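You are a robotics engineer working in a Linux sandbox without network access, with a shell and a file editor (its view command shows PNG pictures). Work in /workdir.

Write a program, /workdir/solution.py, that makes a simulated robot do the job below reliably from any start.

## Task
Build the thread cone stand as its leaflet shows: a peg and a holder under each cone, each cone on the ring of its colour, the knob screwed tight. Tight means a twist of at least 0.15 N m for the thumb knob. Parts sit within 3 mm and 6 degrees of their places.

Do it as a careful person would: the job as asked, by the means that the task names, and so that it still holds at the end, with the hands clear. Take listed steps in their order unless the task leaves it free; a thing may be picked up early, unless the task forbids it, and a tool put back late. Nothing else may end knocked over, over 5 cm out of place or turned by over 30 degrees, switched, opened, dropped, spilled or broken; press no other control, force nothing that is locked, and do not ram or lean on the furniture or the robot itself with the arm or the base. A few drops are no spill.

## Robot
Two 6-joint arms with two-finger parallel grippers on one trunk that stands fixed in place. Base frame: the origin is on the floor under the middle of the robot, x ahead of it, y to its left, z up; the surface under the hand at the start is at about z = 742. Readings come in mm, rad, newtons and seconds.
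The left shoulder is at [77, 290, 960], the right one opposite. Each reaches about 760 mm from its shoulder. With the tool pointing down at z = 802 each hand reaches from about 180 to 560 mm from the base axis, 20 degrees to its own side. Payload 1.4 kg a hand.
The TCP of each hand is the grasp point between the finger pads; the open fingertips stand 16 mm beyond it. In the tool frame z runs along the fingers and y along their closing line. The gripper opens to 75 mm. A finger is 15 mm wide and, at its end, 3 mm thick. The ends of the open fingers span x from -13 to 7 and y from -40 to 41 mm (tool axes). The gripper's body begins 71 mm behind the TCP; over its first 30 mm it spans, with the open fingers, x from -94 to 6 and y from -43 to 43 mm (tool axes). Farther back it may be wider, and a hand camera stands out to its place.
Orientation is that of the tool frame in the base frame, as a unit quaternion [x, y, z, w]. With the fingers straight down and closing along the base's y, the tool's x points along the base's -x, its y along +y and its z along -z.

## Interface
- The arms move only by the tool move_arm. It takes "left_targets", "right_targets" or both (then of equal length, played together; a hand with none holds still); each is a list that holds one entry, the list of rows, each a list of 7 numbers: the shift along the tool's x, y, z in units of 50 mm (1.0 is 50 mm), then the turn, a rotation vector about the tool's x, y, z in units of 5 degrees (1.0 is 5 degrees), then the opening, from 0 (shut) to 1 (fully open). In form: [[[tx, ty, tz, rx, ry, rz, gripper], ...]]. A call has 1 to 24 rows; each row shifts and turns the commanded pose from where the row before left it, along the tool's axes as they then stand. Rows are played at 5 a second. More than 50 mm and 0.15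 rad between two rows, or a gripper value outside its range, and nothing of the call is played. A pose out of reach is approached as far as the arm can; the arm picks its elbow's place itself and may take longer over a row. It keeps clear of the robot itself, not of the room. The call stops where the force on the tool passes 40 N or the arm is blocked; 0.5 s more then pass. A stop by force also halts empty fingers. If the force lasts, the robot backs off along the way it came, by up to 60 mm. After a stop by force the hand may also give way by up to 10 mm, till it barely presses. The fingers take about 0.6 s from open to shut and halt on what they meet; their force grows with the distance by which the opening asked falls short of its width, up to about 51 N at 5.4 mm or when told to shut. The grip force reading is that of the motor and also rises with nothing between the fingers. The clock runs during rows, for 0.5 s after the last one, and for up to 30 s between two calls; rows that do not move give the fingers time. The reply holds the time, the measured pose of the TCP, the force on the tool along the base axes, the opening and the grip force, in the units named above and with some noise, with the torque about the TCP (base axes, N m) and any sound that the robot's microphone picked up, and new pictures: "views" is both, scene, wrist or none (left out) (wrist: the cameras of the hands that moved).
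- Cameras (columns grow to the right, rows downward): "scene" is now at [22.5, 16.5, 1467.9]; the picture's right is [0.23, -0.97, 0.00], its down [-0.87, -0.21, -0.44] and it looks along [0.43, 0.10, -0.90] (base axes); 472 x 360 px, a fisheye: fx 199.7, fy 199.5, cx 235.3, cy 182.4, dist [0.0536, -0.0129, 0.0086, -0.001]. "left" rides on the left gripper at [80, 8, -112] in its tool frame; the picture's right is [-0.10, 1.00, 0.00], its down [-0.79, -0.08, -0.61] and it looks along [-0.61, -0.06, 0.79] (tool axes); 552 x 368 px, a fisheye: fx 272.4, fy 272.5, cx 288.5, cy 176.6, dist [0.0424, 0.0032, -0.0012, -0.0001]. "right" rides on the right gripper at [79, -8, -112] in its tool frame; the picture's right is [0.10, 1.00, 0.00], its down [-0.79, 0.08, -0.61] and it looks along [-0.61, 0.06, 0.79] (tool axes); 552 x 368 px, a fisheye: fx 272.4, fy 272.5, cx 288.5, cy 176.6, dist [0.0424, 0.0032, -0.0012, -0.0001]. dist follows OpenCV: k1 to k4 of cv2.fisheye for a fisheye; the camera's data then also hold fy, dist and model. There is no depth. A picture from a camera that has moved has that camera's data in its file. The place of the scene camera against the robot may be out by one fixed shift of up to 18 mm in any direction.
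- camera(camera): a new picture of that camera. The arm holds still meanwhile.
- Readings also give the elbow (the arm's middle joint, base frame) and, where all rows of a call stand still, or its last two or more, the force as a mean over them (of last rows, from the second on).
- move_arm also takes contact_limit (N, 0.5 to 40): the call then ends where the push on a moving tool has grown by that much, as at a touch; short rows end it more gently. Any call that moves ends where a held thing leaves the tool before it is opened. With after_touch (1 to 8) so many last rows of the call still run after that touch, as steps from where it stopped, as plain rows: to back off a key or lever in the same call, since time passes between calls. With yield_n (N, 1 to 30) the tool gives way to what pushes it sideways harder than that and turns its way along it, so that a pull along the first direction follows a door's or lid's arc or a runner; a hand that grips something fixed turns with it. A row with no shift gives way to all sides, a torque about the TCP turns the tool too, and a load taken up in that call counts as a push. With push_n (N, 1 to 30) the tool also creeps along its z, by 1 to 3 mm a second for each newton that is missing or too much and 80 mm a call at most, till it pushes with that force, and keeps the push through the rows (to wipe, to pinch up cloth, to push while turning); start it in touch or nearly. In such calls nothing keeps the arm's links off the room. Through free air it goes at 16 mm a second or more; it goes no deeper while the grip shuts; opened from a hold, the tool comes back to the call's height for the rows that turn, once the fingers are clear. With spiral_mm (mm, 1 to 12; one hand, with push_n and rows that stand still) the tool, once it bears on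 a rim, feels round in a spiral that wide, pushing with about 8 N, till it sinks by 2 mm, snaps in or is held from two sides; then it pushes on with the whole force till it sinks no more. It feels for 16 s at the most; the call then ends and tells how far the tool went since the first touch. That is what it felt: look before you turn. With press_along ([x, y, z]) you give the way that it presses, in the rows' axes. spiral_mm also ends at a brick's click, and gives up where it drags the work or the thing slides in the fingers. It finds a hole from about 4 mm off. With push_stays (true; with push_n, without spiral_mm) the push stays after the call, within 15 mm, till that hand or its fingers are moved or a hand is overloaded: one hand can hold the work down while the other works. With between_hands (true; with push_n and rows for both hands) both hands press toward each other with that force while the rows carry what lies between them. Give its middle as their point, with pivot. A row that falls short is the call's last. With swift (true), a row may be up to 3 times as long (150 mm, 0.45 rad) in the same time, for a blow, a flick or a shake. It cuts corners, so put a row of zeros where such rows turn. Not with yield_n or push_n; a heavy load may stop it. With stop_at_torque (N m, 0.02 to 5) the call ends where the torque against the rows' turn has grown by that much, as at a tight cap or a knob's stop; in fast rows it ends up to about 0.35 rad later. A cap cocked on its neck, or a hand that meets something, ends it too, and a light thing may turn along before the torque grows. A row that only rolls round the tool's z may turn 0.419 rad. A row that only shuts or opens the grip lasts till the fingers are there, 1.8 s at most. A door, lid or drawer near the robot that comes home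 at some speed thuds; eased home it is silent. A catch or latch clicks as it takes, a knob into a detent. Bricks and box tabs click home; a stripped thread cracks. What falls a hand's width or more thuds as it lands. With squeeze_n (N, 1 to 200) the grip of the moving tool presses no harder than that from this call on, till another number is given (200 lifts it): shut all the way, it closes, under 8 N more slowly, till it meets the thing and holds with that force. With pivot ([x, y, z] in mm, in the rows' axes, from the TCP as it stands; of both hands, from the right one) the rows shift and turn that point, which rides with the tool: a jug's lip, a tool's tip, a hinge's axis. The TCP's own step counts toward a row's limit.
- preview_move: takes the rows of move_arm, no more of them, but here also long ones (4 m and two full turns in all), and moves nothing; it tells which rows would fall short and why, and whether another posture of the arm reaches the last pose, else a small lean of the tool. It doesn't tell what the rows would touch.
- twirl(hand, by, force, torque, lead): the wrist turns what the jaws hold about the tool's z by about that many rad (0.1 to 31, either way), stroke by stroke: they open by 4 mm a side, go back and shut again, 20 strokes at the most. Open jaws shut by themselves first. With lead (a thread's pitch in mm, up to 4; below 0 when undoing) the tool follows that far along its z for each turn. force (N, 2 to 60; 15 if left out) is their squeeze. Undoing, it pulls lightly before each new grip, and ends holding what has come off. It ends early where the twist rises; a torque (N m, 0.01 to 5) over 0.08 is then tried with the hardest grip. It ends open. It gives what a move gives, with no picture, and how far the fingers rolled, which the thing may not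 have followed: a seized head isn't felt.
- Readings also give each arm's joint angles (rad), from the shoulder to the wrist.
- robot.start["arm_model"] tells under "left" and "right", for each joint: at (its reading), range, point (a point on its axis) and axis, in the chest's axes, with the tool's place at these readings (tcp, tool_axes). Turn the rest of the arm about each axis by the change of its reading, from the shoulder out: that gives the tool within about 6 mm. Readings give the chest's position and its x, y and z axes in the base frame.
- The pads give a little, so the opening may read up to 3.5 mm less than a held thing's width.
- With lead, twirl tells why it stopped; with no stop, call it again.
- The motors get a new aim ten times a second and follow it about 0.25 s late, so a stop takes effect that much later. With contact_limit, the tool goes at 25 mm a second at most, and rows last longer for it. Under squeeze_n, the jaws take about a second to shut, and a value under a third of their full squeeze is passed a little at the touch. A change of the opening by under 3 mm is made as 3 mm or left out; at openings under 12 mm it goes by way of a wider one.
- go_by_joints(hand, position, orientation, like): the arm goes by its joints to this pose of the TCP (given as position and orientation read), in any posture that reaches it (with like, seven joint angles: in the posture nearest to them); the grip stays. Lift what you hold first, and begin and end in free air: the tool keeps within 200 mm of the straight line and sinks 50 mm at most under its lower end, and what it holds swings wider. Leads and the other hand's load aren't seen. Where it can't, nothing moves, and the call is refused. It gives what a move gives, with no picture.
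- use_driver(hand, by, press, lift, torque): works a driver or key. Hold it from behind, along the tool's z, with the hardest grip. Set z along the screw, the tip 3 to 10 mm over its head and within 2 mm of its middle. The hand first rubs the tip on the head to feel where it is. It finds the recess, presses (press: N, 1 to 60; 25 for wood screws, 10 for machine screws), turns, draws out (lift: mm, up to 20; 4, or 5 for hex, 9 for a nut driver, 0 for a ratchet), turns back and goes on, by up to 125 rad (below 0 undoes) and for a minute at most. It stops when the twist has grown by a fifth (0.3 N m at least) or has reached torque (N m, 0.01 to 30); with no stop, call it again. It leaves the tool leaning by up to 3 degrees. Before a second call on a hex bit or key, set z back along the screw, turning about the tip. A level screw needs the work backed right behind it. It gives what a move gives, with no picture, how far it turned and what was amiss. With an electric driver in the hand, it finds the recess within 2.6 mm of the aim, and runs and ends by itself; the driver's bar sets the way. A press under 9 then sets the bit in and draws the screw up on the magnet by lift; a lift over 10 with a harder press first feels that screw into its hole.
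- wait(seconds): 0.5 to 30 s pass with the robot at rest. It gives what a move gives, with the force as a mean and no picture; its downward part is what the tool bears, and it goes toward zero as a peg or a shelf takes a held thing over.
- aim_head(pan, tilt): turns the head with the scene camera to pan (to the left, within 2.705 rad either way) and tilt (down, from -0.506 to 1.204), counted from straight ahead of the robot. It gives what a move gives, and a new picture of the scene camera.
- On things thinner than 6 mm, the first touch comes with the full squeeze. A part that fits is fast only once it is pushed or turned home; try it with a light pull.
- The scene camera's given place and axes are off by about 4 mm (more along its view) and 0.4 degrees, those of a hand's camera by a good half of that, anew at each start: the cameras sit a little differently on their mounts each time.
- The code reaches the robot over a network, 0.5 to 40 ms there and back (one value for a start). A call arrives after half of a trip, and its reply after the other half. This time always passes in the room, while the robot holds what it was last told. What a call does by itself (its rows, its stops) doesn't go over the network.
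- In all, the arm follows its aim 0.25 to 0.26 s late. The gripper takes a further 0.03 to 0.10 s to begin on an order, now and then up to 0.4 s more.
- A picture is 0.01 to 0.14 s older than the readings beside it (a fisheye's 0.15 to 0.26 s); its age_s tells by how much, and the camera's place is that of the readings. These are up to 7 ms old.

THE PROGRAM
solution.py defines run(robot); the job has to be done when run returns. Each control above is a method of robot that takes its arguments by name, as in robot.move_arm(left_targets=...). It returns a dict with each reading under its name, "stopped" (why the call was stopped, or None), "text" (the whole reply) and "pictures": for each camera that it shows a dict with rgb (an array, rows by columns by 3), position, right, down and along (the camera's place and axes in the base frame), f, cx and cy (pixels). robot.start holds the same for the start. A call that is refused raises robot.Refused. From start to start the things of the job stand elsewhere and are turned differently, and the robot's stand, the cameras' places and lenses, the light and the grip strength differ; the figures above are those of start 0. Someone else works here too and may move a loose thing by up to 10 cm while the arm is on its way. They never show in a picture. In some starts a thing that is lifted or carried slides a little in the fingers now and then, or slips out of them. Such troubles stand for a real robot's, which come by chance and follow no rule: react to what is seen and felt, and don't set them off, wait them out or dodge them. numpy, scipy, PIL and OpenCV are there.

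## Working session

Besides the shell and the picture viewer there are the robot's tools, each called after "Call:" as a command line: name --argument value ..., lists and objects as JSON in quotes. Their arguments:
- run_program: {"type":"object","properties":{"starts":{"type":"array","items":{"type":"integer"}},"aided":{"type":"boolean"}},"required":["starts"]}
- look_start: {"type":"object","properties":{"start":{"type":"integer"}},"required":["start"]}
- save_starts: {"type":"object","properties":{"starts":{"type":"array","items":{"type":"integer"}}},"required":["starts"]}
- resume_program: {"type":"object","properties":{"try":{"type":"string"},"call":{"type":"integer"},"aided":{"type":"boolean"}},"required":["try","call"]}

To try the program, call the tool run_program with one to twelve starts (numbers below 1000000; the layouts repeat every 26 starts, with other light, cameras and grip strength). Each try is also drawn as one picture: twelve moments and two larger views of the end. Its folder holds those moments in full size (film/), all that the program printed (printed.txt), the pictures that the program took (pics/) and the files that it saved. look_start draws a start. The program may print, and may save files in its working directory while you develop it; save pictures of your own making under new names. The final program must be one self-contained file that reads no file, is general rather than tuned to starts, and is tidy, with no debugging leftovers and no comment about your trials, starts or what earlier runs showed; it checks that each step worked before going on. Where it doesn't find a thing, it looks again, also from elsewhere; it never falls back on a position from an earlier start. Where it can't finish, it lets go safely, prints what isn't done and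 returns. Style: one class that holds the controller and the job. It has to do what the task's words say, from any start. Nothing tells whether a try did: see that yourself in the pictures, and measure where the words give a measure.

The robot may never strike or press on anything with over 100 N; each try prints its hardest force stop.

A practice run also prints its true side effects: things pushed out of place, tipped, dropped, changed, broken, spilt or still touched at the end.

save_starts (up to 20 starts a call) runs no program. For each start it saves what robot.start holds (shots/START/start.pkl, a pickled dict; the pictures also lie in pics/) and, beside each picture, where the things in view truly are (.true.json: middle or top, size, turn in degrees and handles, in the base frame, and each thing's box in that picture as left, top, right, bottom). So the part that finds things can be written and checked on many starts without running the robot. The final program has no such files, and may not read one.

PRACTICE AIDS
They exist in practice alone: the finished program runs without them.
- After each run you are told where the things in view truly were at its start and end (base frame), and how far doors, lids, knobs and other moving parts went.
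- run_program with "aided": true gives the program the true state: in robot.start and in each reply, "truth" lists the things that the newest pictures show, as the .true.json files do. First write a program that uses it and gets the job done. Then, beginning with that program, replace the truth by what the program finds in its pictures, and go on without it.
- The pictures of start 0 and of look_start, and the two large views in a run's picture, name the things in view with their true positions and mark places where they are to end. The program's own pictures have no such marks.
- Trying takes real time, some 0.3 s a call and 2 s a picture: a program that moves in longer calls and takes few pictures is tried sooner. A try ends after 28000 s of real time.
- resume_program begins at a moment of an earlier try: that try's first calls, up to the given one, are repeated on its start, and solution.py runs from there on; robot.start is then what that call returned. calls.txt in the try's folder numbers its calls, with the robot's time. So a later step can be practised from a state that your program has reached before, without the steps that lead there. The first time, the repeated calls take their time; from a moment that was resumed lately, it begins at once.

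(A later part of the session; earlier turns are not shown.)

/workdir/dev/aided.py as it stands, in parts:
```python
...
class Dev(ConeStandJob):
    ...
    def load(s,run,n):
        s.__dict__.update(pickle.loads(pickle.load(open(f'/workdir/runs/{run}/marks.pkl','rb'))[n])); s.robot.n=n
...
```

```bash
cd /workdir && cat src/b_parts.py src/c_vision.py
```

```text
# ---------------------------------------------------------------------------------------------------- the things

def solid(tint, frame, half, corners, slope=None):
    """A convex piece of a thing: its faces and edges for the cameras, its half sizes for keeping clear."""
    hull = ConvexHull(corners)
    edges = np.array([[*np.delete(hull.simplices[a], k), a, b] for a, others in enumerate(hull.neighbors)
                      for k, b in enumerate(others) if a < b and hull.equations[a, :3] @ hull.equations[b, :3] < 0.9999])
    return Record(tint=tint, frame=frame, half=np.array(half), slope=slope, corners=corners, ends=corners[edges[:, :2]],
                  sides=hull.equations[edges[:, 2:]], faces=np.unique(hull.equations.round(5), axis=0))


def drum(tint, low, high, radius, top_radius=None, at=(0, 0), facets=32):
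    top_radius, half = top_radius or radius, (high - low) / 2
    ring = turn(Z, np.arange(facets) * 2 * np.pi / facets)[:, :3, 0]
    corners = np.vstack([radius * ring - half * Z, top_radius * ring + half * Z])
    return solid(tint, shift([*at, low + half]), [(radius + top_radius) / 2] * 2 + [half], corners,
                 (top_radius - radius) / (2 * half))


def slab(tint, low, high, length, width=None, angle=0.0, at=(0, 0)):
    half = np.array([length, width or length, high - low]) / 2
    corners = np.array([(x, y, z) for x in (-1, 1) for y in (-1, 1) for z in (-1, 1)]) * half
    return solid(tint, shift([*at, low + half[2]]) @ turn(Z, angle), half, corners)


def distance(piece, points):
    """How far points, given in a piece's own frame, lie outside it."""
    beyond = np.abs(points) - piece.half
    if piece.slope is not None:
        radius = piece.half[0] + piece.slope * np.clip(points[..., 2], -piece.half[2], piece.half[2])
        beyond = np.stack([np.hypot(points[..., 0], points[..., 1]) - radius, beyond[..., 2]], -1)
    return np.linalg.norm(np.maximum(beyond, 0), axis=-1) + np.minimum(beyond.max(-1), 0)


RINGS = {"blue": (-52, 52), "green": (52, 52), "red": (-52, -52), "yellow": (52, -52)}
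RING_RADIUS, BASE_TOP = 33.62, 26.0
RACK_MAST, RACK_PEGS, RACK_FLOOR = -100.0, (-50.0, 0.0, 50.0, 100.0), 6.0
PEG_FOOT, MAST_FOOT, MAST_SHOULDER, TENON_TOP, MAST_LENGTH = 12.5, 12.5, 180.0, 198.0, 212.0

SHAPES = {
    "base": [slab("wood", 0, BASE_TOP, 200)],
    "rack": [slab("brown", 0, 26, 250, 44)],
    "leaflet": [slab("white", 0, 270, 130, 400)],
    "peg": [drum("wood", 0, 95, 5)],
    "mast": [slab("wood", 0, MAST_SHOULDER, 18), slab("wood", MAST_SHOULDER, TENON_TOP, 12),
             drum(None, TENON_TOP, MAST_LENGTH, 2.5)],
    "holder": [drum("white", 0, 28, 21.5, 20)],
    "cone": [drum("thread", 0, 103, 29, 20), drum("white", 103, 114, 12)],
    "cross": [slab("black", 0, 18, 26)] + [slab("black", 5, 13, 136, 7, a) for a in (np.pi / 4, -np.pi / 4)]
             + [drum("white", 5, 13, 7, at=at) for at in RINGS.values()],
    "knob": [drum("black", 0, 19, 15)],
    "trunk": [slab(None, 810, 850, 250, 880, at=(38, 0)), drum(None, 860, 1520, 40, at=(-35, 0))],
}
SHOULDER = drum(None, -100, 45, 72)


def column(radius, low, high, count):
    return [(0, 0, z, radius) for z in np.linspace(low, high, count)]


# For each kind of part:
#   height, width  its length, and its width where it is gripped
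#   sides          how many ways round it can be gripped and set down (a round part counts as many)
#   grip           the height on its axis that is gripped, and how far beyond the TCP the fingers touch it
#   squeeze        the grip force
#   foot           its foot's height in the finished stand
#   entry          how far above that place it meets what it goes into or onto
#   clear          how far above that place it is free of all that
#   lean, drag     the lean with which its rim is hooked in, and the way it is then drawn along the lean
#   push           the force that sends it home
#   balls          balls that fill it, for keeping it clear while it is carried
KINDS = {
    "peg": Record(height=95, width=10, sides=24, grip=(73, 0), squeeze=200, foot=PEG_FOOT, entry=BASE_TOP - PEG_FOOT,
                  clear=BASE_TOP - PEG_FOOT, lean=0.22, drag=4.0, push=30, balls=column(6, 6, 89, 9)),
    "mast": Record(height=212, width=18, sides=4, grip=(160, 0), squeeze=200, foot=MAST_FOOT,
                   entry=BASE_TOP - MAST_FOOT, clear=BASE_TOP - MAST_FOOT, lean=0.12, drag=5.0, push=30,
                   balls=column(13, 12, 200, 12)),
    "holder": Record(height=28, width=42, sides=24, grip=(16.5, 6), squeeze=200, foot=BASE_TOP,
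                     entry=PEG_FOOT + 95 - BASE_TOP, clear=PEG_FOOT + 95 - BASE_TOP, lean=0.22, drag=-4.0, push=12,
                     balls=column(24, 16, 16, 1)),
    "cone": Record(height=114, width=45, sides=24, grip=(85, 0), squeeze=20, foot=BASE_TOP, entry=28,
                   clear=PEG_FOOT + 95 - BASE_TOP, lean=0.0, drag=0.0, push=6,
                   balls=column(33, 22, 22, 1) + column(28, 50, 90, 3)),
    "cross": Record(height=18, width=26, sides=4, grip=(16, 8), squeeze=200, foot=MAST_FOOT + MAST_SHOULDER,
                    entry=TENON_TOP - MAST_SHOULDER, clear=MAST_LENGTH - MAST_SHOULDER, lean=0.12, drag=-2.0, push=12,
                    balls=column(16, 12, 12, 1) + [(x * k, y * k, 9, 9) for x, y in RINGS.values()
                                                   for k in (0.4, 0.6, 0.8, 1)]),
    "knob": Record(height=19, width=30, sides=24, grip=(13, 8), squeeze=200, foot=MAST_FOOT + TENON_TOP,
                   entry=MAST_LENGTH - TENON_TOP, clear=MAST_LENGTH - TENON_TOP, lean=0.2, drag=-2.0, push=5,
                   balls=column(16, 12, 12, 1)),
}
TILTS = np.radians([-20, -10, 0, 10, 20, 30, 40, 50, 60])
ROOMY, TRAVEL_ROOM, LEAST_ROOM = 30.0, 22.0, 5.0


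def open_gap(kind):
    return min(KINDS[kind].width + 24, FULL_GAP)


def hover_height(kind):
    """How far the hand rises from its grip till the fingertips are well over the part's top."""
    spec = KINDS[kind]
    return spec.height - spec.grip[0] - spec.grip[1] + 40


def grip_poses(kind, tilts):
    """The tool's poses in a part's frame, for each tilt against the part's axis and each way round."""
    spec = KINDS[kind]
    rounds = turn(Z, np.arange(spec.sides) * 2 * np.pi / spec.sides)
    return rounds @ (shift(spec.grip[0] * Z) @ turn(Y, np.pi - tilts) @ shift(-spec.grip[1] * Z))[:, None]


def new_thing(kind, pose, colour=None):
    """seat is the part's pose on the base once it has been fitted."""
    return Record(kind=kind, colour=colour, pose=pose, seat=None)


def name(part):
    return f"{part.colour} cone" if part.colour else part.kind


# ---------------------------------------------------------------------------------------------------- seeing

# How each ring differs from the wood round it, in log(red / green) and log(green / blue).
RING_HUES = {"blue": (-0.74, -1.0), "green": (-0.85, 0.15), "red": (0.85, -0.39), "yellow": (-0.14, 0.83)}


def camera_pose(picture):
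    axes = Rotation.from_matrix(np.array([picture["right"], picture["down"], picture["along"]], float).T)
    return shift(picture["position"]) @ turn(axes.as_rotvec())


def new_view(picture, pose):
    """A picture with its lens and pose; tone holds log(red / green), log(green / blue) and log brightness."""
    logs = np.log(cv2.GaussianBlur(picture["rgb"].astype(np.float32), (0, 0), 0.6) + 8)
    tone = np.dstack([logs[..., 0] - logs[..., 1], logs[..., 1] - logs[..., 2], logs.mean(-1)])
    return Record(pose=pose, rgb=picture["rgb"], tone=tone, focal=np.array([picture["f"], picture["fy"]]),
                  centre=np.array([picture["cx"], picture["cy"]]), lens=np.r_[picture["dist"][::-1], 1])


def project(view, points, pose=None):
    local = carry(inverse(view.pose if pose is None else pose), points)
    off = np.hypot(local[..., 0], local[..., 1]) + 1e-9
    angle = np.minimum(np.arctan2(off, local[..., 2]), 1.5)
    return view.centre + view.focal * local[..., :2] * (angle * np.polyval(view.lens, angle ** 2) / off)[..., None]


def rays(view, pixels):
    flat = (np.asarray(pixels, float) - view.centre) / view.focal
    angle = bent = np.linalg.norm(flat, axis=-1) + 1e-9
    for _ in range(6):
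        angle = bent / np.polyval(view.lens, angle ** 2)
    local = np.concatenate([flat * (np.sin(angle) / bent)[..., None], np.cos(angle)[..., None]], -1)
    return local @ view.pose[:3, :3].T


def sample(image, pixels):
    flat = np.asarray(pixels, np.float32).reshape(-1, 2)
    padded = np.vstack([flat, np.zeros((1024 - len(flat) % 1024, 2), np.float32)]).reshape(-1, 1024, 2)
    values = cv2.remap(image, padded, None, cv2.INTER_LINEAR, borderMode=cv2.BORDER_REPLICATE)
    return values.reshape((-1,) + image.shape[2:])[:len(flat)].reshape(np.shape(pixels)[:-1] + image.shape[2:])


def in_picture(view, pixels):
    return np.all((pixels > 3) & (pixels < np.array(view.tone.shape[1::-1]) - 4), -1)


def ring_marks(count=48):
    """Points along the middle of the base's rings, the outward direction there, and what to weigh the tone by."""
    outward = turn(Z, np.arange(count) * 2 * np.pi / count)[:, :3, 0]
    points = np.vstack([np.r_[at, BASE_TOP] + RING_RADIUS * outward for at in RINGS.values()])
    hues = np.repeat([(*RING_HUES[colour], 0) for colour in RINGS], count, 0)
    return points, np.tile(outward, (len(RINGS), 1)), hues / (hues ** 2).sum(1, keepdims=True)


def ring_scores(view, cameras):
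    """How well the rings show, for each of many camera poses in the base's frame."""
    points, outward, hues = (marks[::3] for marks in ring_marks())
    pixels = project(view, np.vstack([points, points - 6.5 * outward, points + 6.5 * outward]), cameras)
    pixels = pixels.reshape(len(cameras), 3, -1, 2)
    strength = (sample(view.tone, pixels) * hues).sum(-1)
    return (np.clip(strength[:, 0] - strength[:, 1:].max(1), 0, 0.7) * in_picture(view, pixels[:, 0])).mean(1)


def fit_rings(view, camera):
    """Refine a camera's pose in the base's frame from the four rings. Returns it with the share of the rings seen."""
    points, outward, hues = ring_marks()
    for reach in (7, 3, 2):
        steps = np.arange(-reach - 7, reach + 7.01, 0.25)
        pixels = project(view, points[:, None] + steps[:, None] * outward[:, None], camera[None])
        strength = (sample(view.tone, pixels) * hues[:, None]).sum(-1)
        smooth = uniform_filter1d(strength, 17, axis=1)
        ridge = smooth[:, 24:-24] - np.maximum(smooth[:, :-48], smooth[:, 48:])
        window = ridge.argmax(1)[:, None] + np.arange(49)
        profile = np.take_along_axis(strength, window, 1)
        before, after = profile[:, :5].mean(1), profile[:, -5:].mean(1)
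        seen = (ridge.max(1) > 0.4) & in_picture(view, pixels).all(1) & (np.abs(before - after) < 0.3)
        if seen.sum() < 20:
            return camera, 0.0
        profile = profile - np.linspace(before, after, 49).T
        weight = np.clip(profile / np.maximum(profile.max(1, keepdims=True), 1e-3) - 0.25, 1e-6, 0.5)
        found = project(view, points + np.average(steps[window], 1, weight)[:, None] * outward, camera)[seen]
        along = unit(project(view, points + np.cross(Z, outward), camera) - project(view, points, camera))[seen]
        across = along[:, ::-1] * [-1, 1]
        fit = least_squares(lambda x: ((project(view, points[seen], camera @ nudge(x)) - found) * across).sum(1),
                            np.zeros(6), loss="cauchy", f_scale=0.5)
        camera = camera @ nudge(fit.x)
    return camera, (np.abs(fit.fun) < 0.7).sum() / len(points)


def nudge(x):
    """A small motion: three shifts in mm, then three turns in degrees."""
    return shift(x[..., :3]) @ turn(np.radians(x[..., 3:]))


def grid(*axes):
    return np.stack(np.meshgrid(*axes, indexing="ij"), -1).reshape(-1, len(axes))
```

```bash
cd /workdir && cat src/d_motion.py src/e_see.py
```

```text
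# ---------------------------------------------------------------------------------------------------- the job

class ConeStandJob:
    """Drives the robot through the leaflet's steps. A step that goes wrong raises RuntimeError and is tried anew."""

    def __init__(self, robot):
        self.robot = robot
        self.reading = robot.start
        self.random = np.random.default_rng(0)
        self.aim = {hand: self.read_tool(hand) for hand in SIDES}
        self.astray = set()
        self.gap = {hand: FULL_GAP for hand in SIDES}
        self.offsets = {hand: np.zeros(6) for hand in SIDES}
        self.lag = {hand: np.zeros(6) for hand in SIDES}
        self.mount = {hand: inverse(self.read_tool(hand)) @ camera_pose(robot.start["pictures"][hand]) for hand in SIDES}
        self.things = [new_thing("trunk", np.eye(4))]
        self.table = 742.0
        self.base = None
        self.foreseen = []
        self.held = None
        self.views = []

    # ------------------------------------------------------------------------------------------------ moving

    def read_tool(self, hand):
        axes = Rotation.from_quat(self.reading[hand + "_orientation"]).as_rotvec()
        return shift(self.reading[hand + "_position"]) @ turn(axes)

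    def joints(self, hand):
        return joints_for(hand, self.read_tool(hand)) + self.offsets[hand]

    def aimed(self, hand):
        return joints_for(hand, self.aim[hand]) + self.offsets[hand]

    def tool(self, hand):
        return tool_at(hand, self.joints(hand))

    def play(self, hand, aims=(), gap=None, hold=1, **options):
        """Send the joints' aims through these angles, a row for each. Returns why the robot stopped, if it did."""
        if gap is not None:
            self.gap[hand] = gap
        steps = []
        for q in aims:
            target, pieces = tool_at(hand, q - self.offsets[hand]), 2
            while pieces > 1:
                rest = inverse(self.aim[hand]) @ target
                move, spin = origin(rest), rotation_vector(rest)
                pieces = np.ceil(max(np.linalg.norm(move) / 49, np.linalg.norm(spin) / 0.148, 0.5))
                steps.append(np.round(np.r_[move / 50, np.degrees(spin) / 5] / pieces, 3))
                self.aim[hand] = self.aim[hand] @ shift(steps[-1][:3] * 50) @ turn(np.radians(steps[-1][3:] * 5))
        rows = [[*step.tolist(), self.gap[hand] / FULL_GAP] for step in steps + [np.zeros(6)] * hold]
        for first in range(0, len(rows), 24):
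            self.reading = self.robot.move_arm(**{hand + "_targets": [rows[first:first + 24]]}, **options)
            if "out of reach" in self.reading["text"]:
                self.astray.add(hand)
            if self.reading["stopped"]:
                self.aim[hand] = self.read_tool(hand)
                return self.reading["stopped"]
        return None

    def move(self, hand, aims=(), gap=None, hold=1, **options):
        stopped = self.play(hand, aims, gap, hold, **options)
        if stopped:
            raise RuntimeError(f"the {hand} arm was stopped: {stopped}")

    def follow(self, hand, path, gap=None, speed=1.0):
        """Go through free air along a path of joint angles, easing in and out."""
        for _ in range(2):
            corners = np.vstack([self.aimed(hand), path])
            dense = np.vstack([np.linspace(a, b, 30) for a, b in zip(corners, corners[1:])])
            steps = inverse(tool_at(hand, dense[:-1])) @ tool_at(hand, dense[1:])
            rows = np.r_[0, np.cumsum(np.max([np.linalg.norm(origin(steps), axis=1) / 45,
                                              np.linalg.norm(rotation_vector(steps), axis=1) / 0.135,
                                              np.abs(np.diff(dense, axis=0)).max(1) / 0.16], axis=0) / speed + 1e-9)]
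            count = int(rows[-1] + 2.8)
            pace = np.minimum(np.minimum(np.arange(count) + 1, count - np.arange(count)) / 2.5, 1)
            marks = np.cumsum(pace) / pace.sum() * rows[-1]
            self.move(hand, np.stack([np.interp(marks, rows, column) for column in dense.T], 1), gap, hold=2)
            if hand not in self.astray:
                self.lag[hand] = self.aimed(hand) - self.joints(hand)
                return
            self.astray.discard(hand)
            self.aim[hand], path = self.read_tool(hand), corners[-1:]
        raise RuntimeError(f"the {hand} arm could not get where it was sent")

    def travel(self, hand, goal, gap=None):
        """Take one arm to these joint angles, round all that is known, with the other arm out of the way."""
        for other in SIDES:
            if other != hand and np.abs(self.joints(other) - PARKED).max() > 0.15:
                self.follow(other, self.route(other, PARKED))
        self.follow(hand, self.route(hand, goal, gap), gap)

    def line(self, hand, target, gap=None, speed=0.5):
        """Move the tool straight to a pose, allowing for how far the joints trail their aims."""
        start = self.tool(hand)
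        shares = np.linspace(0, 1, 6)[1:]
        poses = (shift(origin(start) + shares[:, None] * origin(target - start))
                 @ turn(rotation_vector(target @ inverse(start)), shares) @ turn(rotation_vector(start)))
        self.follow(hand, joints_for(hand, poses) + self.lag[hand], gap, speed)

    def settle(self, hand, target, tolerance=1.5):
        """Nudge the tool till the readings put it at the pose."""
        for _ in range(3):
            if np.abs(origin(target - self.tool(hand))).max() < tolerance:
                break
            self.move(hand, [self.aimed(hand) + 0.9 * (joints_for(hand, target) - self.joints(hand))])
            self.lag[hand] = self.aimed(hand) - self.joints(hand)

    def held_pose(self):
        return self.tool(self.held.hand) @ self.held.pose

    def bear(self, steps, hold=1, **options):
        """Lead the held part through steps (pose, force at its foot[, torque]), as far as what it touches lets it."""
        hand, aims = self.held.hand, []
        for pose, *load in steps:
            q = joints_for(hand, pose @ inverse(self.held.pose))
            aims.append(q + self.lag[hand] + joint_give(hand, q, origin(pose), *load))
        return self.play(hand, aims, hold=hold, **options)

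    # ------------------------------------------------------------------------------------------------ planning

    def clearance(self, hand, q, gap, loaded=False, ignore=()):
        """The least room round the arm at each set of joint angles, up to ROOMY; below zero where it can't go."""
        q = np.asarray(q)
        in_hand = hand_balls(gap)
        if loaded:
            balls = np.array(KINDS[self.held.part.kind].balls, float)
            in_hand = np.vstack([in_hand, np.c_[carry(self.held.pose, balls[:, :3]), balls[:, 3]]])
        result = np.minimum(joint_room(q) * 300, ROOMY)
        possible = result > 0
        if not possible.any():
            return result
        middles, radii = arm_balls(hand, q[possible], in_hand)
        middles[:, :FINGERTIP_BALLS, 2] += 14
        radii = np.broadcast_to(radii, middles.shape[:2])
        room = middles[..., 2] - radii - self.table
        for thing in self.things + self.foreseen:
            if any(thing is other for other in ignore) or self.held and thing is self.held.part:
                continue
            for piece in SHAPES[thing.kind]:
                frame = thing.pose @ piece.frame
                reach = np.abs(frame[:3, :3]) @ piece.half + ROOMY + 55
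                near = middles[..., 2] < frame[2, 3] + reach[2]
                for axis in (0, 1):
                    near &= np.abs(middles[..., axis] - frame[axis, 3]) < reach[axis]
                if thing.kind == "trunk":
                    near[:, -1] = False
                if near.any():
                    room[near] = np.minimum(room[near], distance(piece, carry(inverse(frame), middles[near])) - radii[near])
        count = len(in_hand)
        own = distance(SHOULDER, middles[:, :count] - yaw_axis(hand) - origin(SHOULDER.frame)) - radii[:, :count]
        room[:, :count] = np.minimum(room[:, :count], own)
        other = "left" if hand == "right" else "right"
        for middle, radius in zip(*arm_balls(other, self.joints(other), np.array([(-20, 0, -40, 85), (10, 0, -125, 100)]))):
            room = np.minimum(room, np.linalg.norm(middles - middle, axis=-1) - radius - radii)
        result[possible] = np.minimum(result[possible], room.min(1))
        return result

    def route(self, hand, goal, gap=None):
        """A clear path of joint angles from here to the goal: the shortest through a cloud of random stations."""
        start = np.clip(self.joints(hand), JOINT_LOW + 0.02, JOINT_HIGH - 0.02)
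        loaded = self.held is not None and self.held.hand == hand
        gap = KINDS[self.held.part.kind].width if loaded else gap or self.gap[hand]
        ends = np.array([start, goal])
        end_room = self.clearance(hand, ends, gap, loaded)

        def is_clear(a, b, wanted):
            q = np.linspace(a, b, int(np.abs(b - a).max() / 0.03) + 2)
            slack = end_room - 3 + 60 * np.maximum(np.abs(q[:, None] - ends).max(-1) - 0.05, 0)
            return np.all(self.clearance(hand, q, gap, loaded) >= np.minimum(slack.min(1), wanted))

        if is_clear(start, goal, TRAVEL_ROOM):
            return ends[1:]
        for wanted, spread in ((TRAVEL_ROOM, 0.15), (TRAVEL_ROOM, 0.3), (12, 0.3), (8, 0.5)):
            shares = np.clip(self.random.uniform(-0.4, 1.4, (300, 1)), 0, 1)
            scatter = self.random.normal([0, -0.8, 0, 0, 0, 0], 1, (300, 6)) * self.random.uniform(0.3, 1.5, (300, 1))
            cloud = start + shares * (goal - start) + spread * scatter
            raised = joints_for(hand, shift(np.outer([30, 60, 100, 150, 200], Z))[:, None] @ tool_at(hand, ends))
            cloud = np.vstack([raised.reshape(-1, 6), cloud])
            nodes = np.vstack([ends, cloud[self.clearance(hand, cloud, gap, loaded) >= wanted][:90]])
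            lengths = np.linalg.norm((nodes[:, None] - nodes) * [1.5, 1.5, 1, 1, 1, 0.7], axis=-1) + 0.05
            lengths[0, 1] = lengths[1, 0] = np.inf
            checked = set()
            for _ in range(250):
                cost, before = dijkstra(lengths, indices=1, return_predecessors=True)
                if np.isinf(cost[0]):
                    break
                path = [0]
                while path[-1] != 1:
                    path.append(before[path[-1]])
                for a, b in zip(path, path[1:]):
                    if (a, b) not in checked and not is_clear(nodes[a], nodes[b], wanted):
                        lengths[a, b] = lengths[b, a] = np.inf
                        break
                    checked.add((a, b))
                else:
                    return nodes[path[1:]]
        raise RuntimeError(f"the {hand} arm has no clear way")

    def rate(self, hand, part, poses):
        """How good each row of tool poses is for handling the part: the room round the arm, less for a big twist."""
        q = joints_for(hand, poses)
        room = self.clearance(hand, q, open_gap(part.kind), ignore=[part]).min(-1)
        score = np.minimum(room, 20) + 0.1 * room - 1.5 * np.abs(q[..., 0, 5]) - 2 * np.abs(q[..., 0, 4] - np.pi / 2)
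        return np.where(room >= LEAST_ROOM, score + 10, -np.inf)

    def rate_picks(self, hand, part, pose, tilts=TILTS):
        """Scores and tool poses for gripping a part at a pose, by tilt and way round."""
        tools = pose @ grip_poses(part.kind, tilts)
        lifts = shift(np.outer(np.linspace(0, hover_height(part.kind), 4), Z))
        return self.rate(hand, part, lifts @ tools[:, :, None]), tools

    def rate_fits(self, hand, part, goal, grips):
        """Scores and lean directions for fitting a part at its goal, for tool poses given in the part's frame."""
        spec, tools = KINDS[part.kind], goal @ grips
        lifts = shift(np.outer(np.linspace(0, max(spec.clear + 20, hover_height(part.kind)), 5), Z))
        score = self.rate(hand, part, lifts @ tools[..., None, :, :])
        q = joints_for(hand, tools)
        score[(q[..., 3] > JOINT_HIGH[3] - 0.005 * spec.push) | (q[..., 2] > JOINT_HIGH[2] - 0.004 * spec.push)] = -np.inf
        across = unit(tools[..., :3, 1] * [1, 1, 0])
        ways = np.stack([np.cross(across, Z), np.cross(Z, across)], -2)
        if spec.lean:
            leaned = shift(spec.entry * Z) @ about(origin(goal), turn(np.cross(Z, ways), spec.lean)) @ tools[..., None, :, :]
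            leans = self.rate(hand, part, leaned[..., None, :, :])
            score = np.minimum(score, leans.max(-1) + 2)
            return score, np.take_along_axis(ways, leans.argmax(-1)[..., None, None], -2)[..., 0, :]
        return score, ways[..., 0, :]

    def plan(self, parts, goals):
        """For every part and goal, the best way to pick the one and fit it at the other with one hand."""
        kind, plans = parts[0].kind, {}
        handy = -0.06 * np.abs(np.degrees(TILTS) - 15) - 0.1 * np.maximum(np.degrees(TILTS) - 35, 0)
        for hand in SIDES:
            fits = [self.rate_fits(hand, parts[0], goal, grip_poses(kind, TILTS))[0].max(1) for goal in goals]
            for i, part in enumerate(parts):
                picks, tools = self.rate_picks(hand, part, part.pose)
                for j, fit in enumerate(fits):
                    score = np.minimum(picks.max(1), fit) + 0.2 * (picks.max(1) + fit) + handy
                    k = score.argmax()
                    if np.isfinite(score[k]) and ((i, j) not in plans or score[k] > plans[i, j].score):
                        grip = inverse(part.pose) @ tools[k, picks[k].argmax()]
                        plans[i, j] = Record(score=score[k], hand=hand, part=part, grip=grip, tilt=TILTS[k])
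        return plans

    # ------------------------------------------------------------------------------------------------ looking

    def look(self, hand):
        """A picture from a hand's camera."""
        view = new_view(self.robot.camera(camera=hand)["pictures"][hand], self.tool(hand) @ self.mount[hand])
        view.hand, view.joints = hand, self.joints(hand)
        return view

    def sight_base(self, view, spread):
        """The camera's pose in the base's frame, where it may be turned by so many degrees, and the share seen."""
        swings = np.linspace(-spread, spread, 2 * int(spread / 0.75) + 1)
        cameras = inverse(self.base.pose) @ view.pose @ turn(np.radians(grid(swings, swings, swings[::4])))
        return fit_rings(view, cameras[ring_scores(view, cameras).argmax()])

    def set_base(self, pose):
        self.base.pose = pose
        for thing in self.things:
            if thing.seat is not None:
                thing.pose = pose @ thing.seat

    def calibration_stations(self, hand, count=7):
        """Joint angles from which a hand's camera sees the whole base, as unlike each other as can be."""
        middle = carry(self.base.pose, BASE_TOP * Z)
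        yaw, tilt, roll, away = grid(np.radians(np.arange(-180, 180, 15)), np.radians([0, 20, 40, 55]),
                                     np.radians([-20, 0, 20]), [70, 130, 200]).T
        tools = (shift(middle) @ turn(Z, yaw) @ turn(Y, np.pi - tilt) @ turn(X, roll)
                 @ shift(np.outer(away, [0.1, 0, -1]) - 15 * X))
        q = joints_for(hand, tools)
        usable = self.clearance(hand, q, FULL_GAP) >= TRAVEL_ROOM
        q, away = q[usable], away[usable]
        chosen = [np.argmin(np.abs(q[:, 5]) + np.abs(q[:, 4] - np.pi / 2) + away / 100)]
        while len(chosen) < count:
            unlike = np.linalg.norm(np.clip(q[:, None] - q[chosen], -1, 1), axis=-1).min(1)
            chosen.append(np.argmax(unlike * (1 - away / 500)))
        return sorted(q[chosen], key=lambda angles: angles[5])

    def calibrate(self):
        """Find what the joints' readings and the cameras' mounts are off by, from views of the base's rings."""
        sights = []
        for hand in SIDES:
            for station in self.calibration_stations(hand):
                self.travel(hand, station)
                view = self.look(hand)
                camera, share = self.sight_base(view, 6)
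                self.note('cal', hand, share)  #dbg
                if share > 0.4:
                    sights.append((hand, view.joints - self.offsets[hand], camera))
        sigmas = np.r_[np.tile([0.6, 0.5, 0.5, 2, 1.5, 2, 2.5, 2.5, 2.5, 0.25, 0.25, 0.25], 2), 15, 15, 15, 3]

        def unpack(x):
            return ({hand: np.radians(x[12 * k:12 * k + 6]) for k, hand in enumerate(SIDES)},
                    {hand: self.mount[hand] @ nudge(x[12 * k + 6:12 * k + 12]) for k, hand in enumerate(SIDES)},
                    self.base.pose @ shift(x[24:27]) @ turn(Z, np.radians(x[27])))

        def misfit(x):
            offsets, mounts, base = unpack(x)
            errors = [x / sigmas]
            for hand, q, camera in sights:
                error = inverse(base @ camera) @ tool_at(hand, q + offsets[hand]) @ mounts[hand]
                errors += [(carry(error, [0, -30, 160]) - [0, -30, 160]) / 0.7, np.degrees(rotation_vector(error)) / 0.16]
            return np.concatenate(errors)

        fit = least_squares(misfit, np.zeros(28), loss="soft_l1", f_scale=2)
        self.offsets, self.mount, base = unpack(fit.x)
        self.note('calibrated', len(sights), fit.x, 'rms', np.sqrt(np.mean(fit.fun[28:] ** 2)), 'base', origin(base))  #dbg
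        self.set_base(base)
        self.table = base[2, 3]

    def find_base_again(self, hand, point):
        """Set the base's pose from a fresh picture, so that it is right against this hand at a point on the base."""
        view = self.look(hand)
        camera, share = self.sight_base(view, 3)
        if share > 0.2:
            seen = view.pose @ inverse(camera)
            pose = shift(carry(seen, point)) @ turn(Z, heading(seen)) @ shift(-point)
            self.note('base', share, origin(pose - self.base.pose), np.degrees(rotation_vector(seen @ inverse(self.base.pose))))  #dbg
            self.set_base(pose)
        else: self.note('NO BASE', share)  #dbg
        return view
```

```bash
cd /workdir && cat src/f_job.py dev/aided.py dev/fake.py dev/b.sh dev/m0.py
```

```text
    # ------------------------------------------------------------------------------------------------ handling

    def pick(self, hand, part, grip):
        """Take a part with the tool at the pose grip in the part's frame, and lift it clear."""
        spec, above = KINDS[part.kind], shift(hover_height(part.kind) * Z)
        self.travel(hand, joints_for(hand, above @ part.pose @ grip), open_gap(part.kind))
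        self.inspect(hand, part)
        self.line(hand, shift(8 * Z) @ part.pose @ grip)
        self.line(hand, part.pose @ grip, speed=0.2)
        self.settle(hand, part.pose @ grip)
        self.note('at grip', origin(self.tool(hand) - part.pose @ grip))  #dbg
        self.move(hand, gap=0, hold=3, squeeze_n=spec.squeeze)
        self.held = Record(hand=hand, part=part, pose=inverse(self.tool(hand)) @ part.pose)
        self.note('gap', self.reading[hand + '_finger_gap'], self.reading[hand + '_grip_force'])  #dbg
        self.line(hand, shift(35 * Z) @ self.tool(hand), speed=0.3)
        self.check_hold(self.look(hand))

    def let_go(self):
        """Take the load off the arm, open the fingers and rise clear of the part."""
        hand, part = self.held.hand, self.held.part
        self.move(hand, [self.joints(hand)], hold=0)
        part.pose, self.held = self.held_pose(), None
        self.move(hand, [self.joints(hand)], open_gap(part.kind), hold=3)
        self.lag[hand] = np.zeros(6)
        self.line(hand, shift(hover_height(part.kind) * Z) @ self.tool(hand))

    def bring(self, seat):
        """Carry the held part to just above its seat. Returns the goal as seen from there, and the way to lean."""
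        hand, part = self.held.hand, self.held.part
        spec = KINDS[part.kind]
        seats = seat @ turn(Z, np.arange(spec.sides) * 2 * np.pi / spec.sides)
        score, ways = self.rate_fits(hand, part, self.base.pose @ seat, inverse(seat) @ seats @ inverse(self.held.pose))
        best = score.argmax()
        self.note('bring', name(part), score[best], ways[best])  #dbg
        above = shift((spec.clear + 22) * Z)
        self.travel(hand, joints_for(hand, above @ self.base.pose @ seats[best] @ inverse(self.held.pose)))
        self.check_hold(self.find_base_again(hand, origin(seat) + spec.entry * Z))
        return self.base.pose @ seats[best], ways[best]

    def hook_in(self, goal, way, aside):
        """Lean the part so that its rim catches in the opening, draw it to the middle and stand it up."""
        spec, hand = KINDS[self.held.part.kind], self.held.hand
        mouth = shift(spec.entry * Z + aside * np.cross(Z, way)) @ goal
        draw = np.sign(spec.drag) * way

        def at(height, along, lean):
            return shift(height * Z + along * draw) @ about(origin(mouth), turn(np.cross(Z, way), lean * spec.lean)) @ mouth

        back, tool = -abs(spec.drag), inverse(self.held.pose)
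        self.line(hand, at(spec.clear - spec.entry + 14, back, 1) @ tool, speed=0.4)
        self.settle(hand, at(spec.clear - spec.entry + 14, back, 1) @ tool)
        self.line(hand, at(5, back, 1) @ tool, speed=0.2)
        self.trace('hover', mouth, way)  #dbg
        self.bear([(at(z, back, 1), -push * Z) for z, push in ((2.5, 0), (0, 0), (0, 1.5), (0, 3), (0, 3.5))])
        self.trace('touch', mouth, way)  #dbg
        across = np.cross(Z, way)
        self.bear([(at(-1, back * (1 - share), 1), 2.5 * share * draw + sway * across - 3.5 * Z)
                   for share, sway in ((0.3, 0), (0.6, 1), (0.8, -1), (1, 1), (1, -1), (1, 0))])
        self.trace('drag', mouth, way)  #dbg
        self.bear([(at(-1 - 3 * share, 0, 1 - share), 2.5 * (1 - share) * draw - 4.5 * Z) for share in np.arange(1, 7) / 6])
        self.trace('upright', mouth, way)  #dbg

    def push_home(self, goal):
        """Press the part down into its place with a force that grows slowly. Returns how far above it it is."""
        spec = KINDS[self.held.part.kind]
        pushes = np.linspace(5, spec.push, int(spec.push / 1.3))
        for stage in np.array_split(pushes, int(spec.push / 6)):
            here = shift(origin(self.held_pose() - goal)) @ goal
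            self.bear([(here, -push * Z) for push in stage])
            self.trace(f'push {stage[-1]:.0f}', goal, X)  #dbg
        here = shift(origin(self.held_pose() - goal)) @ goal
        self.bear([(shift(0.1 * (spec.push - push) * Z) @ here, -push * Z) for push in np.linspace(spec.push, 2, 5)])
        self.trace('eased', goal, X)  #dbg
        return origin(self.held_pose() - goal)[2]

    def slide_down(self, goal, height, push):
        """Lower the part along its goal's axis from where it is to a height above the goal."""
        start = origin(self.held_pose() - goal)
        heights = np.linspace(start[2], height, int(abs(start[2] - height) / 8) + 2)[1:]
        self.bear([(shift([*start[:2], z]) @ goal, -push * Z) for z in heights])

    def fit(self, seat):
        """Put the held part in its seat on the base and let go of it."""
        part, hand = self.held.part, self.held.hand
        spec = KINDS[part.kind]
        goal, way = self.bring(seat)
        for aside in (0, 2, -2, 0, 4, -4):
            if spec.lean:
                self.hook_in(goal, way, aside)
                if origin(self.held_pose() - goal)[2] > spec.entry - 2:
                    self.note('MISSED')  #dbg
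                    self.lag[hand] = np.zeros(6)
                    self.line(hand, shift((spec.entry + 14) * Z) @ goal @ inverse(self.held.pose))
                    continue
            else:
                self.settle(hand, shift((spec.clear + 22) * Z) @ goal @ inverse(self.held.pose))
                self.line(hand, shift(10 * Z) @ goal @ inverse(self.held.pose))
            if part.kind == "knob":
                return self.screw(seat, goal)
            if spec.entry > 20:
                self.slide_down(goal, 2, 1)
                self.trace('slid', goal, X)  #dbg
            self.push_home(goal)
            self.let_go()
            part.seat = seat
            self.set_base(self.base.pose)
            self.verify(hand, part)
            return
        raise RuntimeError(f"the {name(part)} did not go in")

    def set_down(self, spot):
        """Stand the held part on the table."""
        hand, tool = self.held.hand, inverse(self.held.pose)
        self.travel(hand, joints_for(hand, shift(40 * Z) @ spot @ tool))
        self.line(hand, shift(6 * Z) @ spot @ tool)
        self.bear([(shift(z * Z) @ spot, -push * Z) for z, push in ((3, 0), (0, 0), (0, 1.5), (0, 3))])
        self.let_go()

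    def relay(self, part, goals):
        """Move a part that can't be fitted from where it is to a free spot from which it can."""
        spec = KINDS[part.kind]
        spots = np.c_[grid(np.arange(250, 600, 35), np.arange(-420, 421, 35)), np.zeros(250)] + self.table * Z
        room = np.min([distance(piece, carry(inverse(thing.pose @ piece.frame), spots + 12 * Z))
                       for thing in self.things if thing is not part for piece in SHAPES[thing.kind]], 0)
        radius = max(np.hypot(x, y) + r for x, y, _, r in spec.balls)
        detour = (np.linalg.norm(spots - origin(part.pose), axis=1) + np.linalg.norm(spots - origin(goals[0]), axis=1)
                  + np.abs(spots[:, 0] - 380) - 3 * np.minimum(room - radius, 90))
        picks = {hand: self.rate_picks(hand, part, part.pose) for hand in SIDES}
        self.foreseen = self.still_to_come(part.kind)
        fits = {hand: np.max([self.rate_fits(hand, part, goal, grip_poses(part.kind, TILTS))[0].max(1) for goal in goals], 0)
                for hand in SIDES}
        best = None
        for count, index in enumerate(index for index in np.argsort(detour) if room[index] > radius + 25):
            spot = shift(spots[index]) @ turn(Z, self.random.uniform(0, 2 * np.pi))
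            there = {hand: self.rate_picks(hand, part, spot) for hand in SIDES}
            onward = max(np.minimum(there[hand][0].max(1), fits[hand]).max() for hand in SIDES)
            for hand in SIDES:
                scores = np.minimum(picks[hand][0].max(1), there[hand][0].max(1)) - np.abs(TILTS - 0.2)
                k = scores.argmax()
                score = scores[k] + onward
                if np.isfinite(score) and (best is None or score > best[0]):
                    tool = picks[hand][1][k, picks[hand][0][k].argmax()]
                    grip = inverse(part.pose) @ tool
                    best = score, hand, grip, there[hand][1][k, there[hand][0][k].argmax()] @ inverse(grip)
            if best and count >= 15:
                break
        self.foreseen = []
        if best is None:
            raise RuntimeError(f"the {name(part)} can't be brought to its place")
        _, hand, grip, spot = best
        self.note('RELAY', name(part), hand, origin(part.pose), origin(spot), best[0])  #dbg
        self.pick(hand, part, grip)
        self.set_down(spot)

    # ------------------------------------------------------------------------------------------------ the steps

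    def open_seats(self, kind):
        """The seats of a kind of part that are still empty, by the colour of their ring."""
        places = RINGS if kind in ("peg", "holder", "cone") else {None: (0, 0)}
        seats = {colour: shift([*at, KINDS[kind].foot]) for colour, at in places.items()}
        taken = [thing.seat for thing in self.things if thing.kind == kind and thing.seat is not None]
        return {colour: seat for colour, seat in seats.items() if not any(np.allclose(seat, other) for other in taken)}

    def still_to_come(self, kind):
        """The parts that will stand on the base by the time that this kind has its turn."""
        return [new_thing(earlier, self.base.pose @ seat) for earlier in list(KINDS)[:list(KINDS).index(kind)]
                for seat in self.open_seats(earlier).values()]

    def free_hemmed_in(self):
        """Move parts out of places where the growing stand would bar the way to them."""
        for part in [thing for thing in self.things if thing.kind in ("holder", "cone", "cross", "knob")]:
            if np.linalg.norm(origin(part.pose - self.base.pose)) < 250:
                self.foreseen = self.still_to_come(part.kind)
                best = max(self.rate_picks(hand, part, part.pose)[0].max() for hand in SIDES)
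                self.foreseen = []
                if best < 0 <= max(self.rate_picks(hand, part, part.pose)[0].max() for hand in SIDES):
                    self.relay(part, [self.base.pose @ seat for colour, seat in self.open_seats(part.kind).items()
                                      if part.colour in (None, colour)])

    def fit_next(self, kind):
        """Fit one more part of a kind: of those that suit each other, the pair whose seat is farthest away."""
        seats = self.open_seats(kind)
        parts = [thing for thing in self.things if thing.kind == kind and thing.seat is None]
        goals = [self.base.pose @ seat for seat in seats.values()]
        plans = self.plan(parts, goals)
        scores = np.array([[-1000 if part.colour not in (None, colour) else plans[i, j].score if (i, j) in plans else -30
                            for j, colour in enumerate(seats)] for i, part in enumerate(parts)])
        i, j = max(zip(*linear_sum_assignment(-scores)), key=lambda pair: min(scores[pair], 25) + 0.05 * goals[pair[1]][0, 3])
        if (i, j) not in plans:
            return self.relay(parts[i], goals[j:j + 1])
        plan = plans[i, j]
        self.note('=====', name(plan.part), plan.hand, np.degrees(plan.tilt), plan.score, origin(plan.part.pose), list(seats)[j])  #dbg
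        self.pick(plan.hand, plan.part, plan.grip)
        self.fit(list(seats.values())[j])

    def screw(self, seat, goal):
        raise SystemExit

    def build(self):
        self.survey()
        self.free_hemmed_in()
        for kind in KINDS:
            while self.open_seats(kind):
                self.fit_next(kind)

import pickle,time,traceback
np.set_printoptions(precision=1,suppress=True,linewidth=220)
KN={'cone stand base':'base','spool peg':'peg','cone holder':'holder','square mast':'mast','thread guide cross':'cross','thumb knob':'knob','peg holder':'rack','cone stand leaflet':'leaflet'}
def tkind(t): return KN.get(t['name'],'cone' if 'thread cone' in t['name'] else None)
def tpose(t):
    k=tkind(t); H=KINDS[k].height if k in KINDS else t['foot_top_z'][1]-t['foot_top_z'][0]
    return shift([*t['centre'][:2],(t['centre'][2]-H/2+t['foot_top_z'][0])/2])@turn(Z,np.radians(t['yaw']))
class Spy:
    def __init__(s,r): s.r=r; s.start=r.start; s.Refused=r.Refused; s.n=0; s.truth=r.start.get('truth',[]); s.pics=[]; s.job=None; s.last=r.start
    def __getattr__(s,k):
        f=getattr(s.r,k)
        def g(**kw):
            out=f(**kw); s.n+=1
            if 'clock' in out: s.last=out
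            if out.get('pictures'):
                s.truth=out.get('truth',[]); j=s.job
                for c,p in out['pictures'].items():
                    s.pics.append(dict(n=s.n,cam=c,pic=p,truth=s.truth,state=j.state(),reading={a:b for a,b in s.last.items() if a not in('pictures','truth')}))
            if k=='move_arm' or k=='twirl':
                t=[l for l in out['text'].split('\n') if not l.startswith(('left_','right_','chest','head','clock','left j','right j','stops so far'))]
                if t: s.job.note('   TEXT',t)
            return out
        return g
class Dev(ConeStandJob):
    def __init__(s,robot):
        s.f=open('notes.txt','w'); ConeStandJob.__init__(s,Spy(robot)); s.robot.job=s; s.marks={}
    def state(s): return pickle.dumps({k:v for k,v in s.__dict__.items() if k not in('robot','f','reading','views','marks')})
    def note(s,*a): print(f"{s.robot.n:4d} {s.robot.last['clock']:6.1f}",*[f'{v:.2f}' if isinstance(v,float) else v for v in a],file=s.f,flush=True)
    def mark(s): s.marks[s.robot.n]=s.state()
    def trace(s,tag,goal,way):
        d=origin(s.held_pose()-goal); h=s.held.hand; s.mark()
        s.note('  ',tag,np.array([d@way,d@np.cross(Z,way),d[2]]),'rot',np.degrees(rotation_vector(s.held_pose()@inverse(goal))),'F',s.reading[h+'_ft_force'],'T',s.reading[h+'_torque'])
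    def fit_next(s,kind): s.mark(); s.note('MARK',kind); return ConeStandJob.fit_next(s,kind)
    def dump(s): pickle.dump(s.robot.pics,open('pics.pkl','wb')); pickle.dump(s.marks,open('marks.pkl','wb'))
    def load(s,run,n):
        s.__dict__.update(pickle.loads(pickle.load(open(f'/workdir/runs/{run}/marks.pkl','rb'))[n])); s.robot.n=n
class Aided(Dev):
    def near(s,part,pose=None):
        P=origin(part.pose if pose is None else pose)
        c=[t for t in s.robot.truth if tkind(t)==part.kind and (part.colour is None or part.colour in t['name'])]
        return min(c,key=lambda t:np.linalg.norm(origin(tpose(t))-P)) if c else None
    def absorb(s,T):
        for t in T:
            k=tkind(t)
            if k is None: continue
            P=tpose(t)
            if any(o.kind==k and np.linalg.norm(origin(o.pose-P))<15 for o in s.things): continue
            if k=='leaflet': s.note('leaflet',t); P=P@turn(Z,np.pi/2)
            if k=='rack': s.note('rack',t)
            s.things.append(new_thing(k,P,t['name'].split()[0] if k=='cone' else None))
    def survey(s):
        s.absorb(s.robot.truth); s.base=[t for t in s.things if t.kind=='base'][0]; s.table=s.base.pose[2,3]
        for h in SIDES: s.follow(h,s.route(h,PARKED))
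        s.robot.aim_head(pan=0.0,tilt=1.0); s.absorb(s.robot.truth)
        if not any(t.kind=='rack' for t in s.things):
            m=[t for t in s.things if t.kind=='mast'][0]; s.things.append(new_thing('rack',m.pose@turn(Z,np.pi)@shift([100,0,-6])))
        if not any(t.kind=='leaflet' for t in s.things):
            b=origin(s.base.pose); s.things.append(new_thing('leaflet',shift([b[0]+347,b[1]-9,b[2]])))
        true=s.base.pose; s.calibrate(); s.drift=s.base.pose@inverse(true); s.note('drift',origin(s.base.pose-true),np.degrees(heading(s.drift)))
        for t in s.things:
            if t.kind not in('base','trunk'): t.pose=s.drift@t.pose
    def inspect(s,hand,part):
        s.look(hand); t=s.near(part)
        if t is None: s.note('NOT SEEN'); return
        P=s.drift@tpose(t); d=origin(P-part.pose)
        if np.linalg.norm(d)>4: s.note('MOVED',d,t)
        part.pose=shift(d)@part.pose
    def check_hold(s,view):
        P=s.held_pose(); t=s.near(s.held.part,P)
        if t: 
            e=carry(s.drift,t['centre'])-carry(P,KINDS[s.held.part.kind].height/2*Z)
            s.note('  hold err',e,'tilt',t['tilt'],np.degrees(np.arccos(P[2,2].clip(-1,1))),'gap',s.reading[s.held.hand+'_finger_gap'],'SLIP' if np.linalg.norm(e)>5 else '')
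            if np.linalg.norm(e)>25: raise RuntimeError('lost')
    def verify(s,hand,part):
        s.look(hand); t=s.near(part); b=s.near(s.base)
        if t and b: s.note('VERIFY',name(part),carry(inverse(tpose(b)),t['centre'])-KINDS[part.kind].height/2*Z-origin(part.seat),'tilt',t['tilt'],'base',b['centre'],b['yaw'])
def run(robot):
    job=Aided(robot)
    try: main(job)
    except (Exception,SystemExit): job.note(traceback.format_exc()[-900:])
    finally: job.dump()
import sys,os,time
sys.path.insert(0,'/workdir/dev'); os.makedirs('/tmp/fk',exist_ok=True); os.chdir('/tmp/fk')
exec(open('/workdir/solution.py').read())
from lay import things
class Fake:
    Refused=ValueError
    def __init__(s,n):
        s.start=pickle.load(open(f'/workdir/shots/{n}/start.pkl','rb')); s.start['truth']=things(n); s.r=dict(s.start); s.t=0
        s.T={h:shift(s.r[h+'_position'])@turn(Rotation.from_quat(s.r[h+'_orientation']).as_rotvec()) for h in SIDES}
    def move_arm(s,**kw):
        for h in SIDES:
            for r in kw.get(h+'_targets',[[]])[0]:
                r=np.array(r); assert np.linalg.norm(r[:3])<=1 and np.linalg.norm(r[3:6])*5<=np.degrees(.15)
                s.T[h]=s.T[h]@shift(r[:3]*50)@turn(np.radians(r[3:6]*5)); s.t+=.2
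            s.r[h+'_position']=origin(s.T[h]).tolist(); s.r[h+'_orientation']=Rotation.from_matrix(s.T[h][:3,:3]).as_quat().tolist()
        s.t+=.5; s.r.update(clock=s.t,text='',stopped=None,pictures={}); return dict(s.r)
    def camera(s,camera): return dict(pictures={camera:s.start['pictures'][camera]},truth=s.start['truth'])
    def aim_head(s,**k): return {**s.r,**s.camera('scene')}
class A(Aided):
    def sight_base(s,v,sp): return inverse(s.base.pose)@v.pose,1.
    def inspect(s,*a): pass
    def check_hold(s,*a): pass
    def verify(s,*a): pass
    def bear(s,steps,**k): return Aided.bear(s,[(p,np.zeros(3)) for p,*f in steps],**k)
for n in sys.argv[1:]:
    t0=time.time(); job=A(Fake(int(n)))
    try: main(job)
    except SystemExit: print(n,'ok',job.robot.n,round(job.robot.last['clock']),round(time.time()-t0),[l[12:60] for l in open('notes.txt') if 'RELAY' in l])
    except Exception: print(n,traceback.format_exc()[-500:])
cd /workdir; cat src/[a-f]_*.py dev/aided.py $1 > solution.py; python -c "import ast;ast.parse(open('solution.py').read())"
def main(job): job.build()
```

```bash
cd /workdir && cat dev/m1.py; echo ------; cat dev/t.py; echo ------; cat dev/lay.py; echo -----; cat dev/plan_test.py; ls runs runs/015*; ls shots/11 shots/11/pics; python - <<'E'
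import json
for t in json.load(open('/workdir/shots/11/pics/000_scene.true.json')) if True else []:
    print(t)
E
```

```text
def main(job):
    job.absorb(job.robot.truth); job.base=[t for t in job.things if t.kind=='base'][0]; job.table=job.base.pose[2,3]
    rng=np.random.default_rng(0); out=[]; h='right'
    job.travel(h,joints_for(h,shift([380,-200,1000])@turn(Y,np.pi-0.2))); q0=job.aimed(h)
    for gap in (54,):
      job.move(h,gap=gap,hold=3)
      while len(out)<900:
        T=shift([rng.uniform(150,200),rng.uniform(-420,120),rng.uniform(750,810)])@turn(Z,rng.uniform(-np.pi,np.pi))@turn(Y,np.pi-rng.uniform(-.5,1.1))
        Ts=shift(np.outer(np.r_[180,np.arange(150,-1,-10)],X))@T; q=joints_for(h,Ts)
        if joint_room(q).min()<0.03: continue
        qs=np.vstack([np.linspace(q0,q[0],7)[1:-1],q]); P=np.concatenate([job.aim[h][None],tool_at(h,qs)]); D=inverse(P[:-1])@P[1:]
        rows=np.c_[origin(D)/50,np.degrees(rotation_vector(D))/5,np.full(len(D),gap/75)].tolist()
        out.append((gap,qs,job.robot.r.preview_move(right_targets=[rows])['text']))
    pickle.dump(out,open('prev.pkl','wb'))
------
import sys; sys.argv=['x']; __name__='m'
exec(open('/workdir/dev/plan_test.py').read())
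TL=np.radians(np.arange(-40,71,10))
for s in range(26):
    job=ConeStandJob(Record(start=pickle.load(open(f'/workdir/shots/{s}/start.pkl','rb')))); world(job,things(s)); job.things.pop(); job.joints=lambda h:PARKED
    for p in job.things:
        if p.kind in KINDS and p.pose[0,3]<235:
            print(s,name(p),origin(p.pose)[:2])
            for h in SIDES:
                tools=p.pose@grip_poses(p.kind,TL); lifts=shift(np.outer(np.linspace(0,hover_height(p.kind),4),Z))
                r=job.clearance(h,joints_for(h,lifts@tools[:,:,None]),open_gap(p.kind),ignore=[p]).min(-1).max(-1)
                r2=job.clearance(h,joints_for(h,tools),KINDS[p.kind].width+14,ignore=[p]).max(-1)
                if r2.max()>0: print('   ',h[0],r.round().astype(int).clip(-9),r2.round().astype(int).clip(-9))
------
import json,pickle,numpy as np
def things(s):
    out={}
    for c in ('scene','left','right'):
        for t in json.load(open(f'/workdir/shots/{s}/pics/000_{c}.true.json'))['things']:
            out[(t['name'],tuple(t['centre']))]=t
    return list(out.values())
if __name__=='__main__':
  for s in range(26):
    d=pickle.load(open(f'/workdir/shots/{s}/start.pkl','rb'))
    T=things(s)
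    print('---',s,len(T),'L',d['left_position'],'R',d['right_position'],d['head pan, tilt'])
    short={'cone stand base':'base','spool peg':'peg','cone holder':'hold','square mast':'mast','thread guide cross':'cross','thumb knob':'knob'}
    o=[]
    for t in sorted(T,key=lambda t:t['name']):
        n=short.get(t['name'],t['name'].split()[0])
        c=t['centre']
        o.append(f"{n}({c[0]:.0f},{c[1]:.0f}"+(f",z{t['foot_top_z'][0]:.0f},y{t['yaw']:.0f}" if n in('base','mast','cross') else '')+(f",T{t['tilt']}" if t['tilt'] else '')+")")
    print(' '.join(o))
-----
import sys,time,pickle
sys.path.insert(0,'/workdir/dev')
for f in ('a_geom','b_parts','c_vision','d_motion'): exec(open(f'/workdir/src/{f}.py').read())
from lay import things
np.set_printoptions(precision=1,suppress=True,linewidth=200)
KN={'cone stand base':'base','spool peg':'peg','cone holder':'holder','square mast':'mast','thread guide cross':'cross','thumb knob':'knob'}
def world(job,T):
    for t in T:
        k=KN.get(t['name'],'cone' if 'thread cone' in t['name'] else None)
        if k is None: continue
        P=shift([*t['centre'][:2],t['foot_top_z'][0]])@turn(Z,np.radians(t['yaw']))
        if any(o.kind==k and np.linalg.norm(origin(o.pose-P))<10 for o in job.things): continue
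        job.things.append(new_thing(k,P,t['name'].split()[0] if k=='cone' else None))
    job.base=[t for t in job.things if t.kind=='base'][0]; job.table=job.base.pose[2,3]
    m=[t for t in job.things if t.kind=='mast'][0]
    job.things.append(new_thing('rack',m.pose@turn(Z,np.pi)@shift([100,0,-6])))
    b=origin(job.base.pose); job.things.append(new_thing('leaflet',shift([b[0]+347,b[1]-9,b[2]])))
if __name__=='__main__':
  for s in range(26):
    job=ConeStandJob(Record(start=pickle.load(open(f'/workdir/shots/{s}/start.pkl','rb')))); world(job,things(s)); job.things.pop()
    job.joints=lambda h:PARKED
    t0=time.time(); out=[]
    for kind in KINDS:
        seats={c:shift([*at,KINDS[kind].foot]) for c,at in (RINGS.items() if kind in('peg','holder','cone') else [(None,(0,0))])}
        out.append(kind)
        while True:
            parts=[t for t in job.things if t.kind==kind and t.seat is None]
            if not parts: break
            keys=list(seats); plans=job.plan(parts,[job.base.pose@seats[k] for k in keys])
            S=np.full((len(parts),len(keys)),-100.)
            for (i,j),p in plans.items():
                if kind!='cone' or parts[i].colour==keys[j]: S[i,j]=p.score
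            if kind=='cone': pairs=[(i,keys.index(p.colour)) for i,p in enumerate(parts)]
            else: pairs=list(zip(*linear_sum_assignment(-S)))
            i,j=max(pairs,key=lambda ij:min(S[ij],30)+0.05*origin(job.base.pose@seats[keys[ij[1]]])[0])
            p=plans.get((i,j)); out.append(f"{p.hand[0]}{np.degrees(p.tilt):.0f}:{p.score:.0f}" if p else f'XX{origin(parts[i].pose)[:2]}')
            parts[i].seat=seats.pop(keys[j]); parts[i].pose=job.base.pose@parts[i].seat
    print(s,' '.join(out),f'{time.time()-t0:.0f}s',flush=True)
runs:
002_start1
004_start1
005_start1
006_start11
006_start13
007_start11
008_start11
009_start11
010_start11
011_start11
012_start11
013_start11
014_start11
015_start11

runs/015_start11:
calls.txt
film
film.png
marks.pkl
notes.txt
pics
pics.pkl
prev.pkl
printed.txt
solution.py
shots/11:
pics
start.pkl

shots/11/pics:
000_left.json
000_left.png
000_left.true.json
000_right.json
000_right.png
000_right.true.json
000_scene.json
000_scene.png
000_scene.true.json
time_s
things
```

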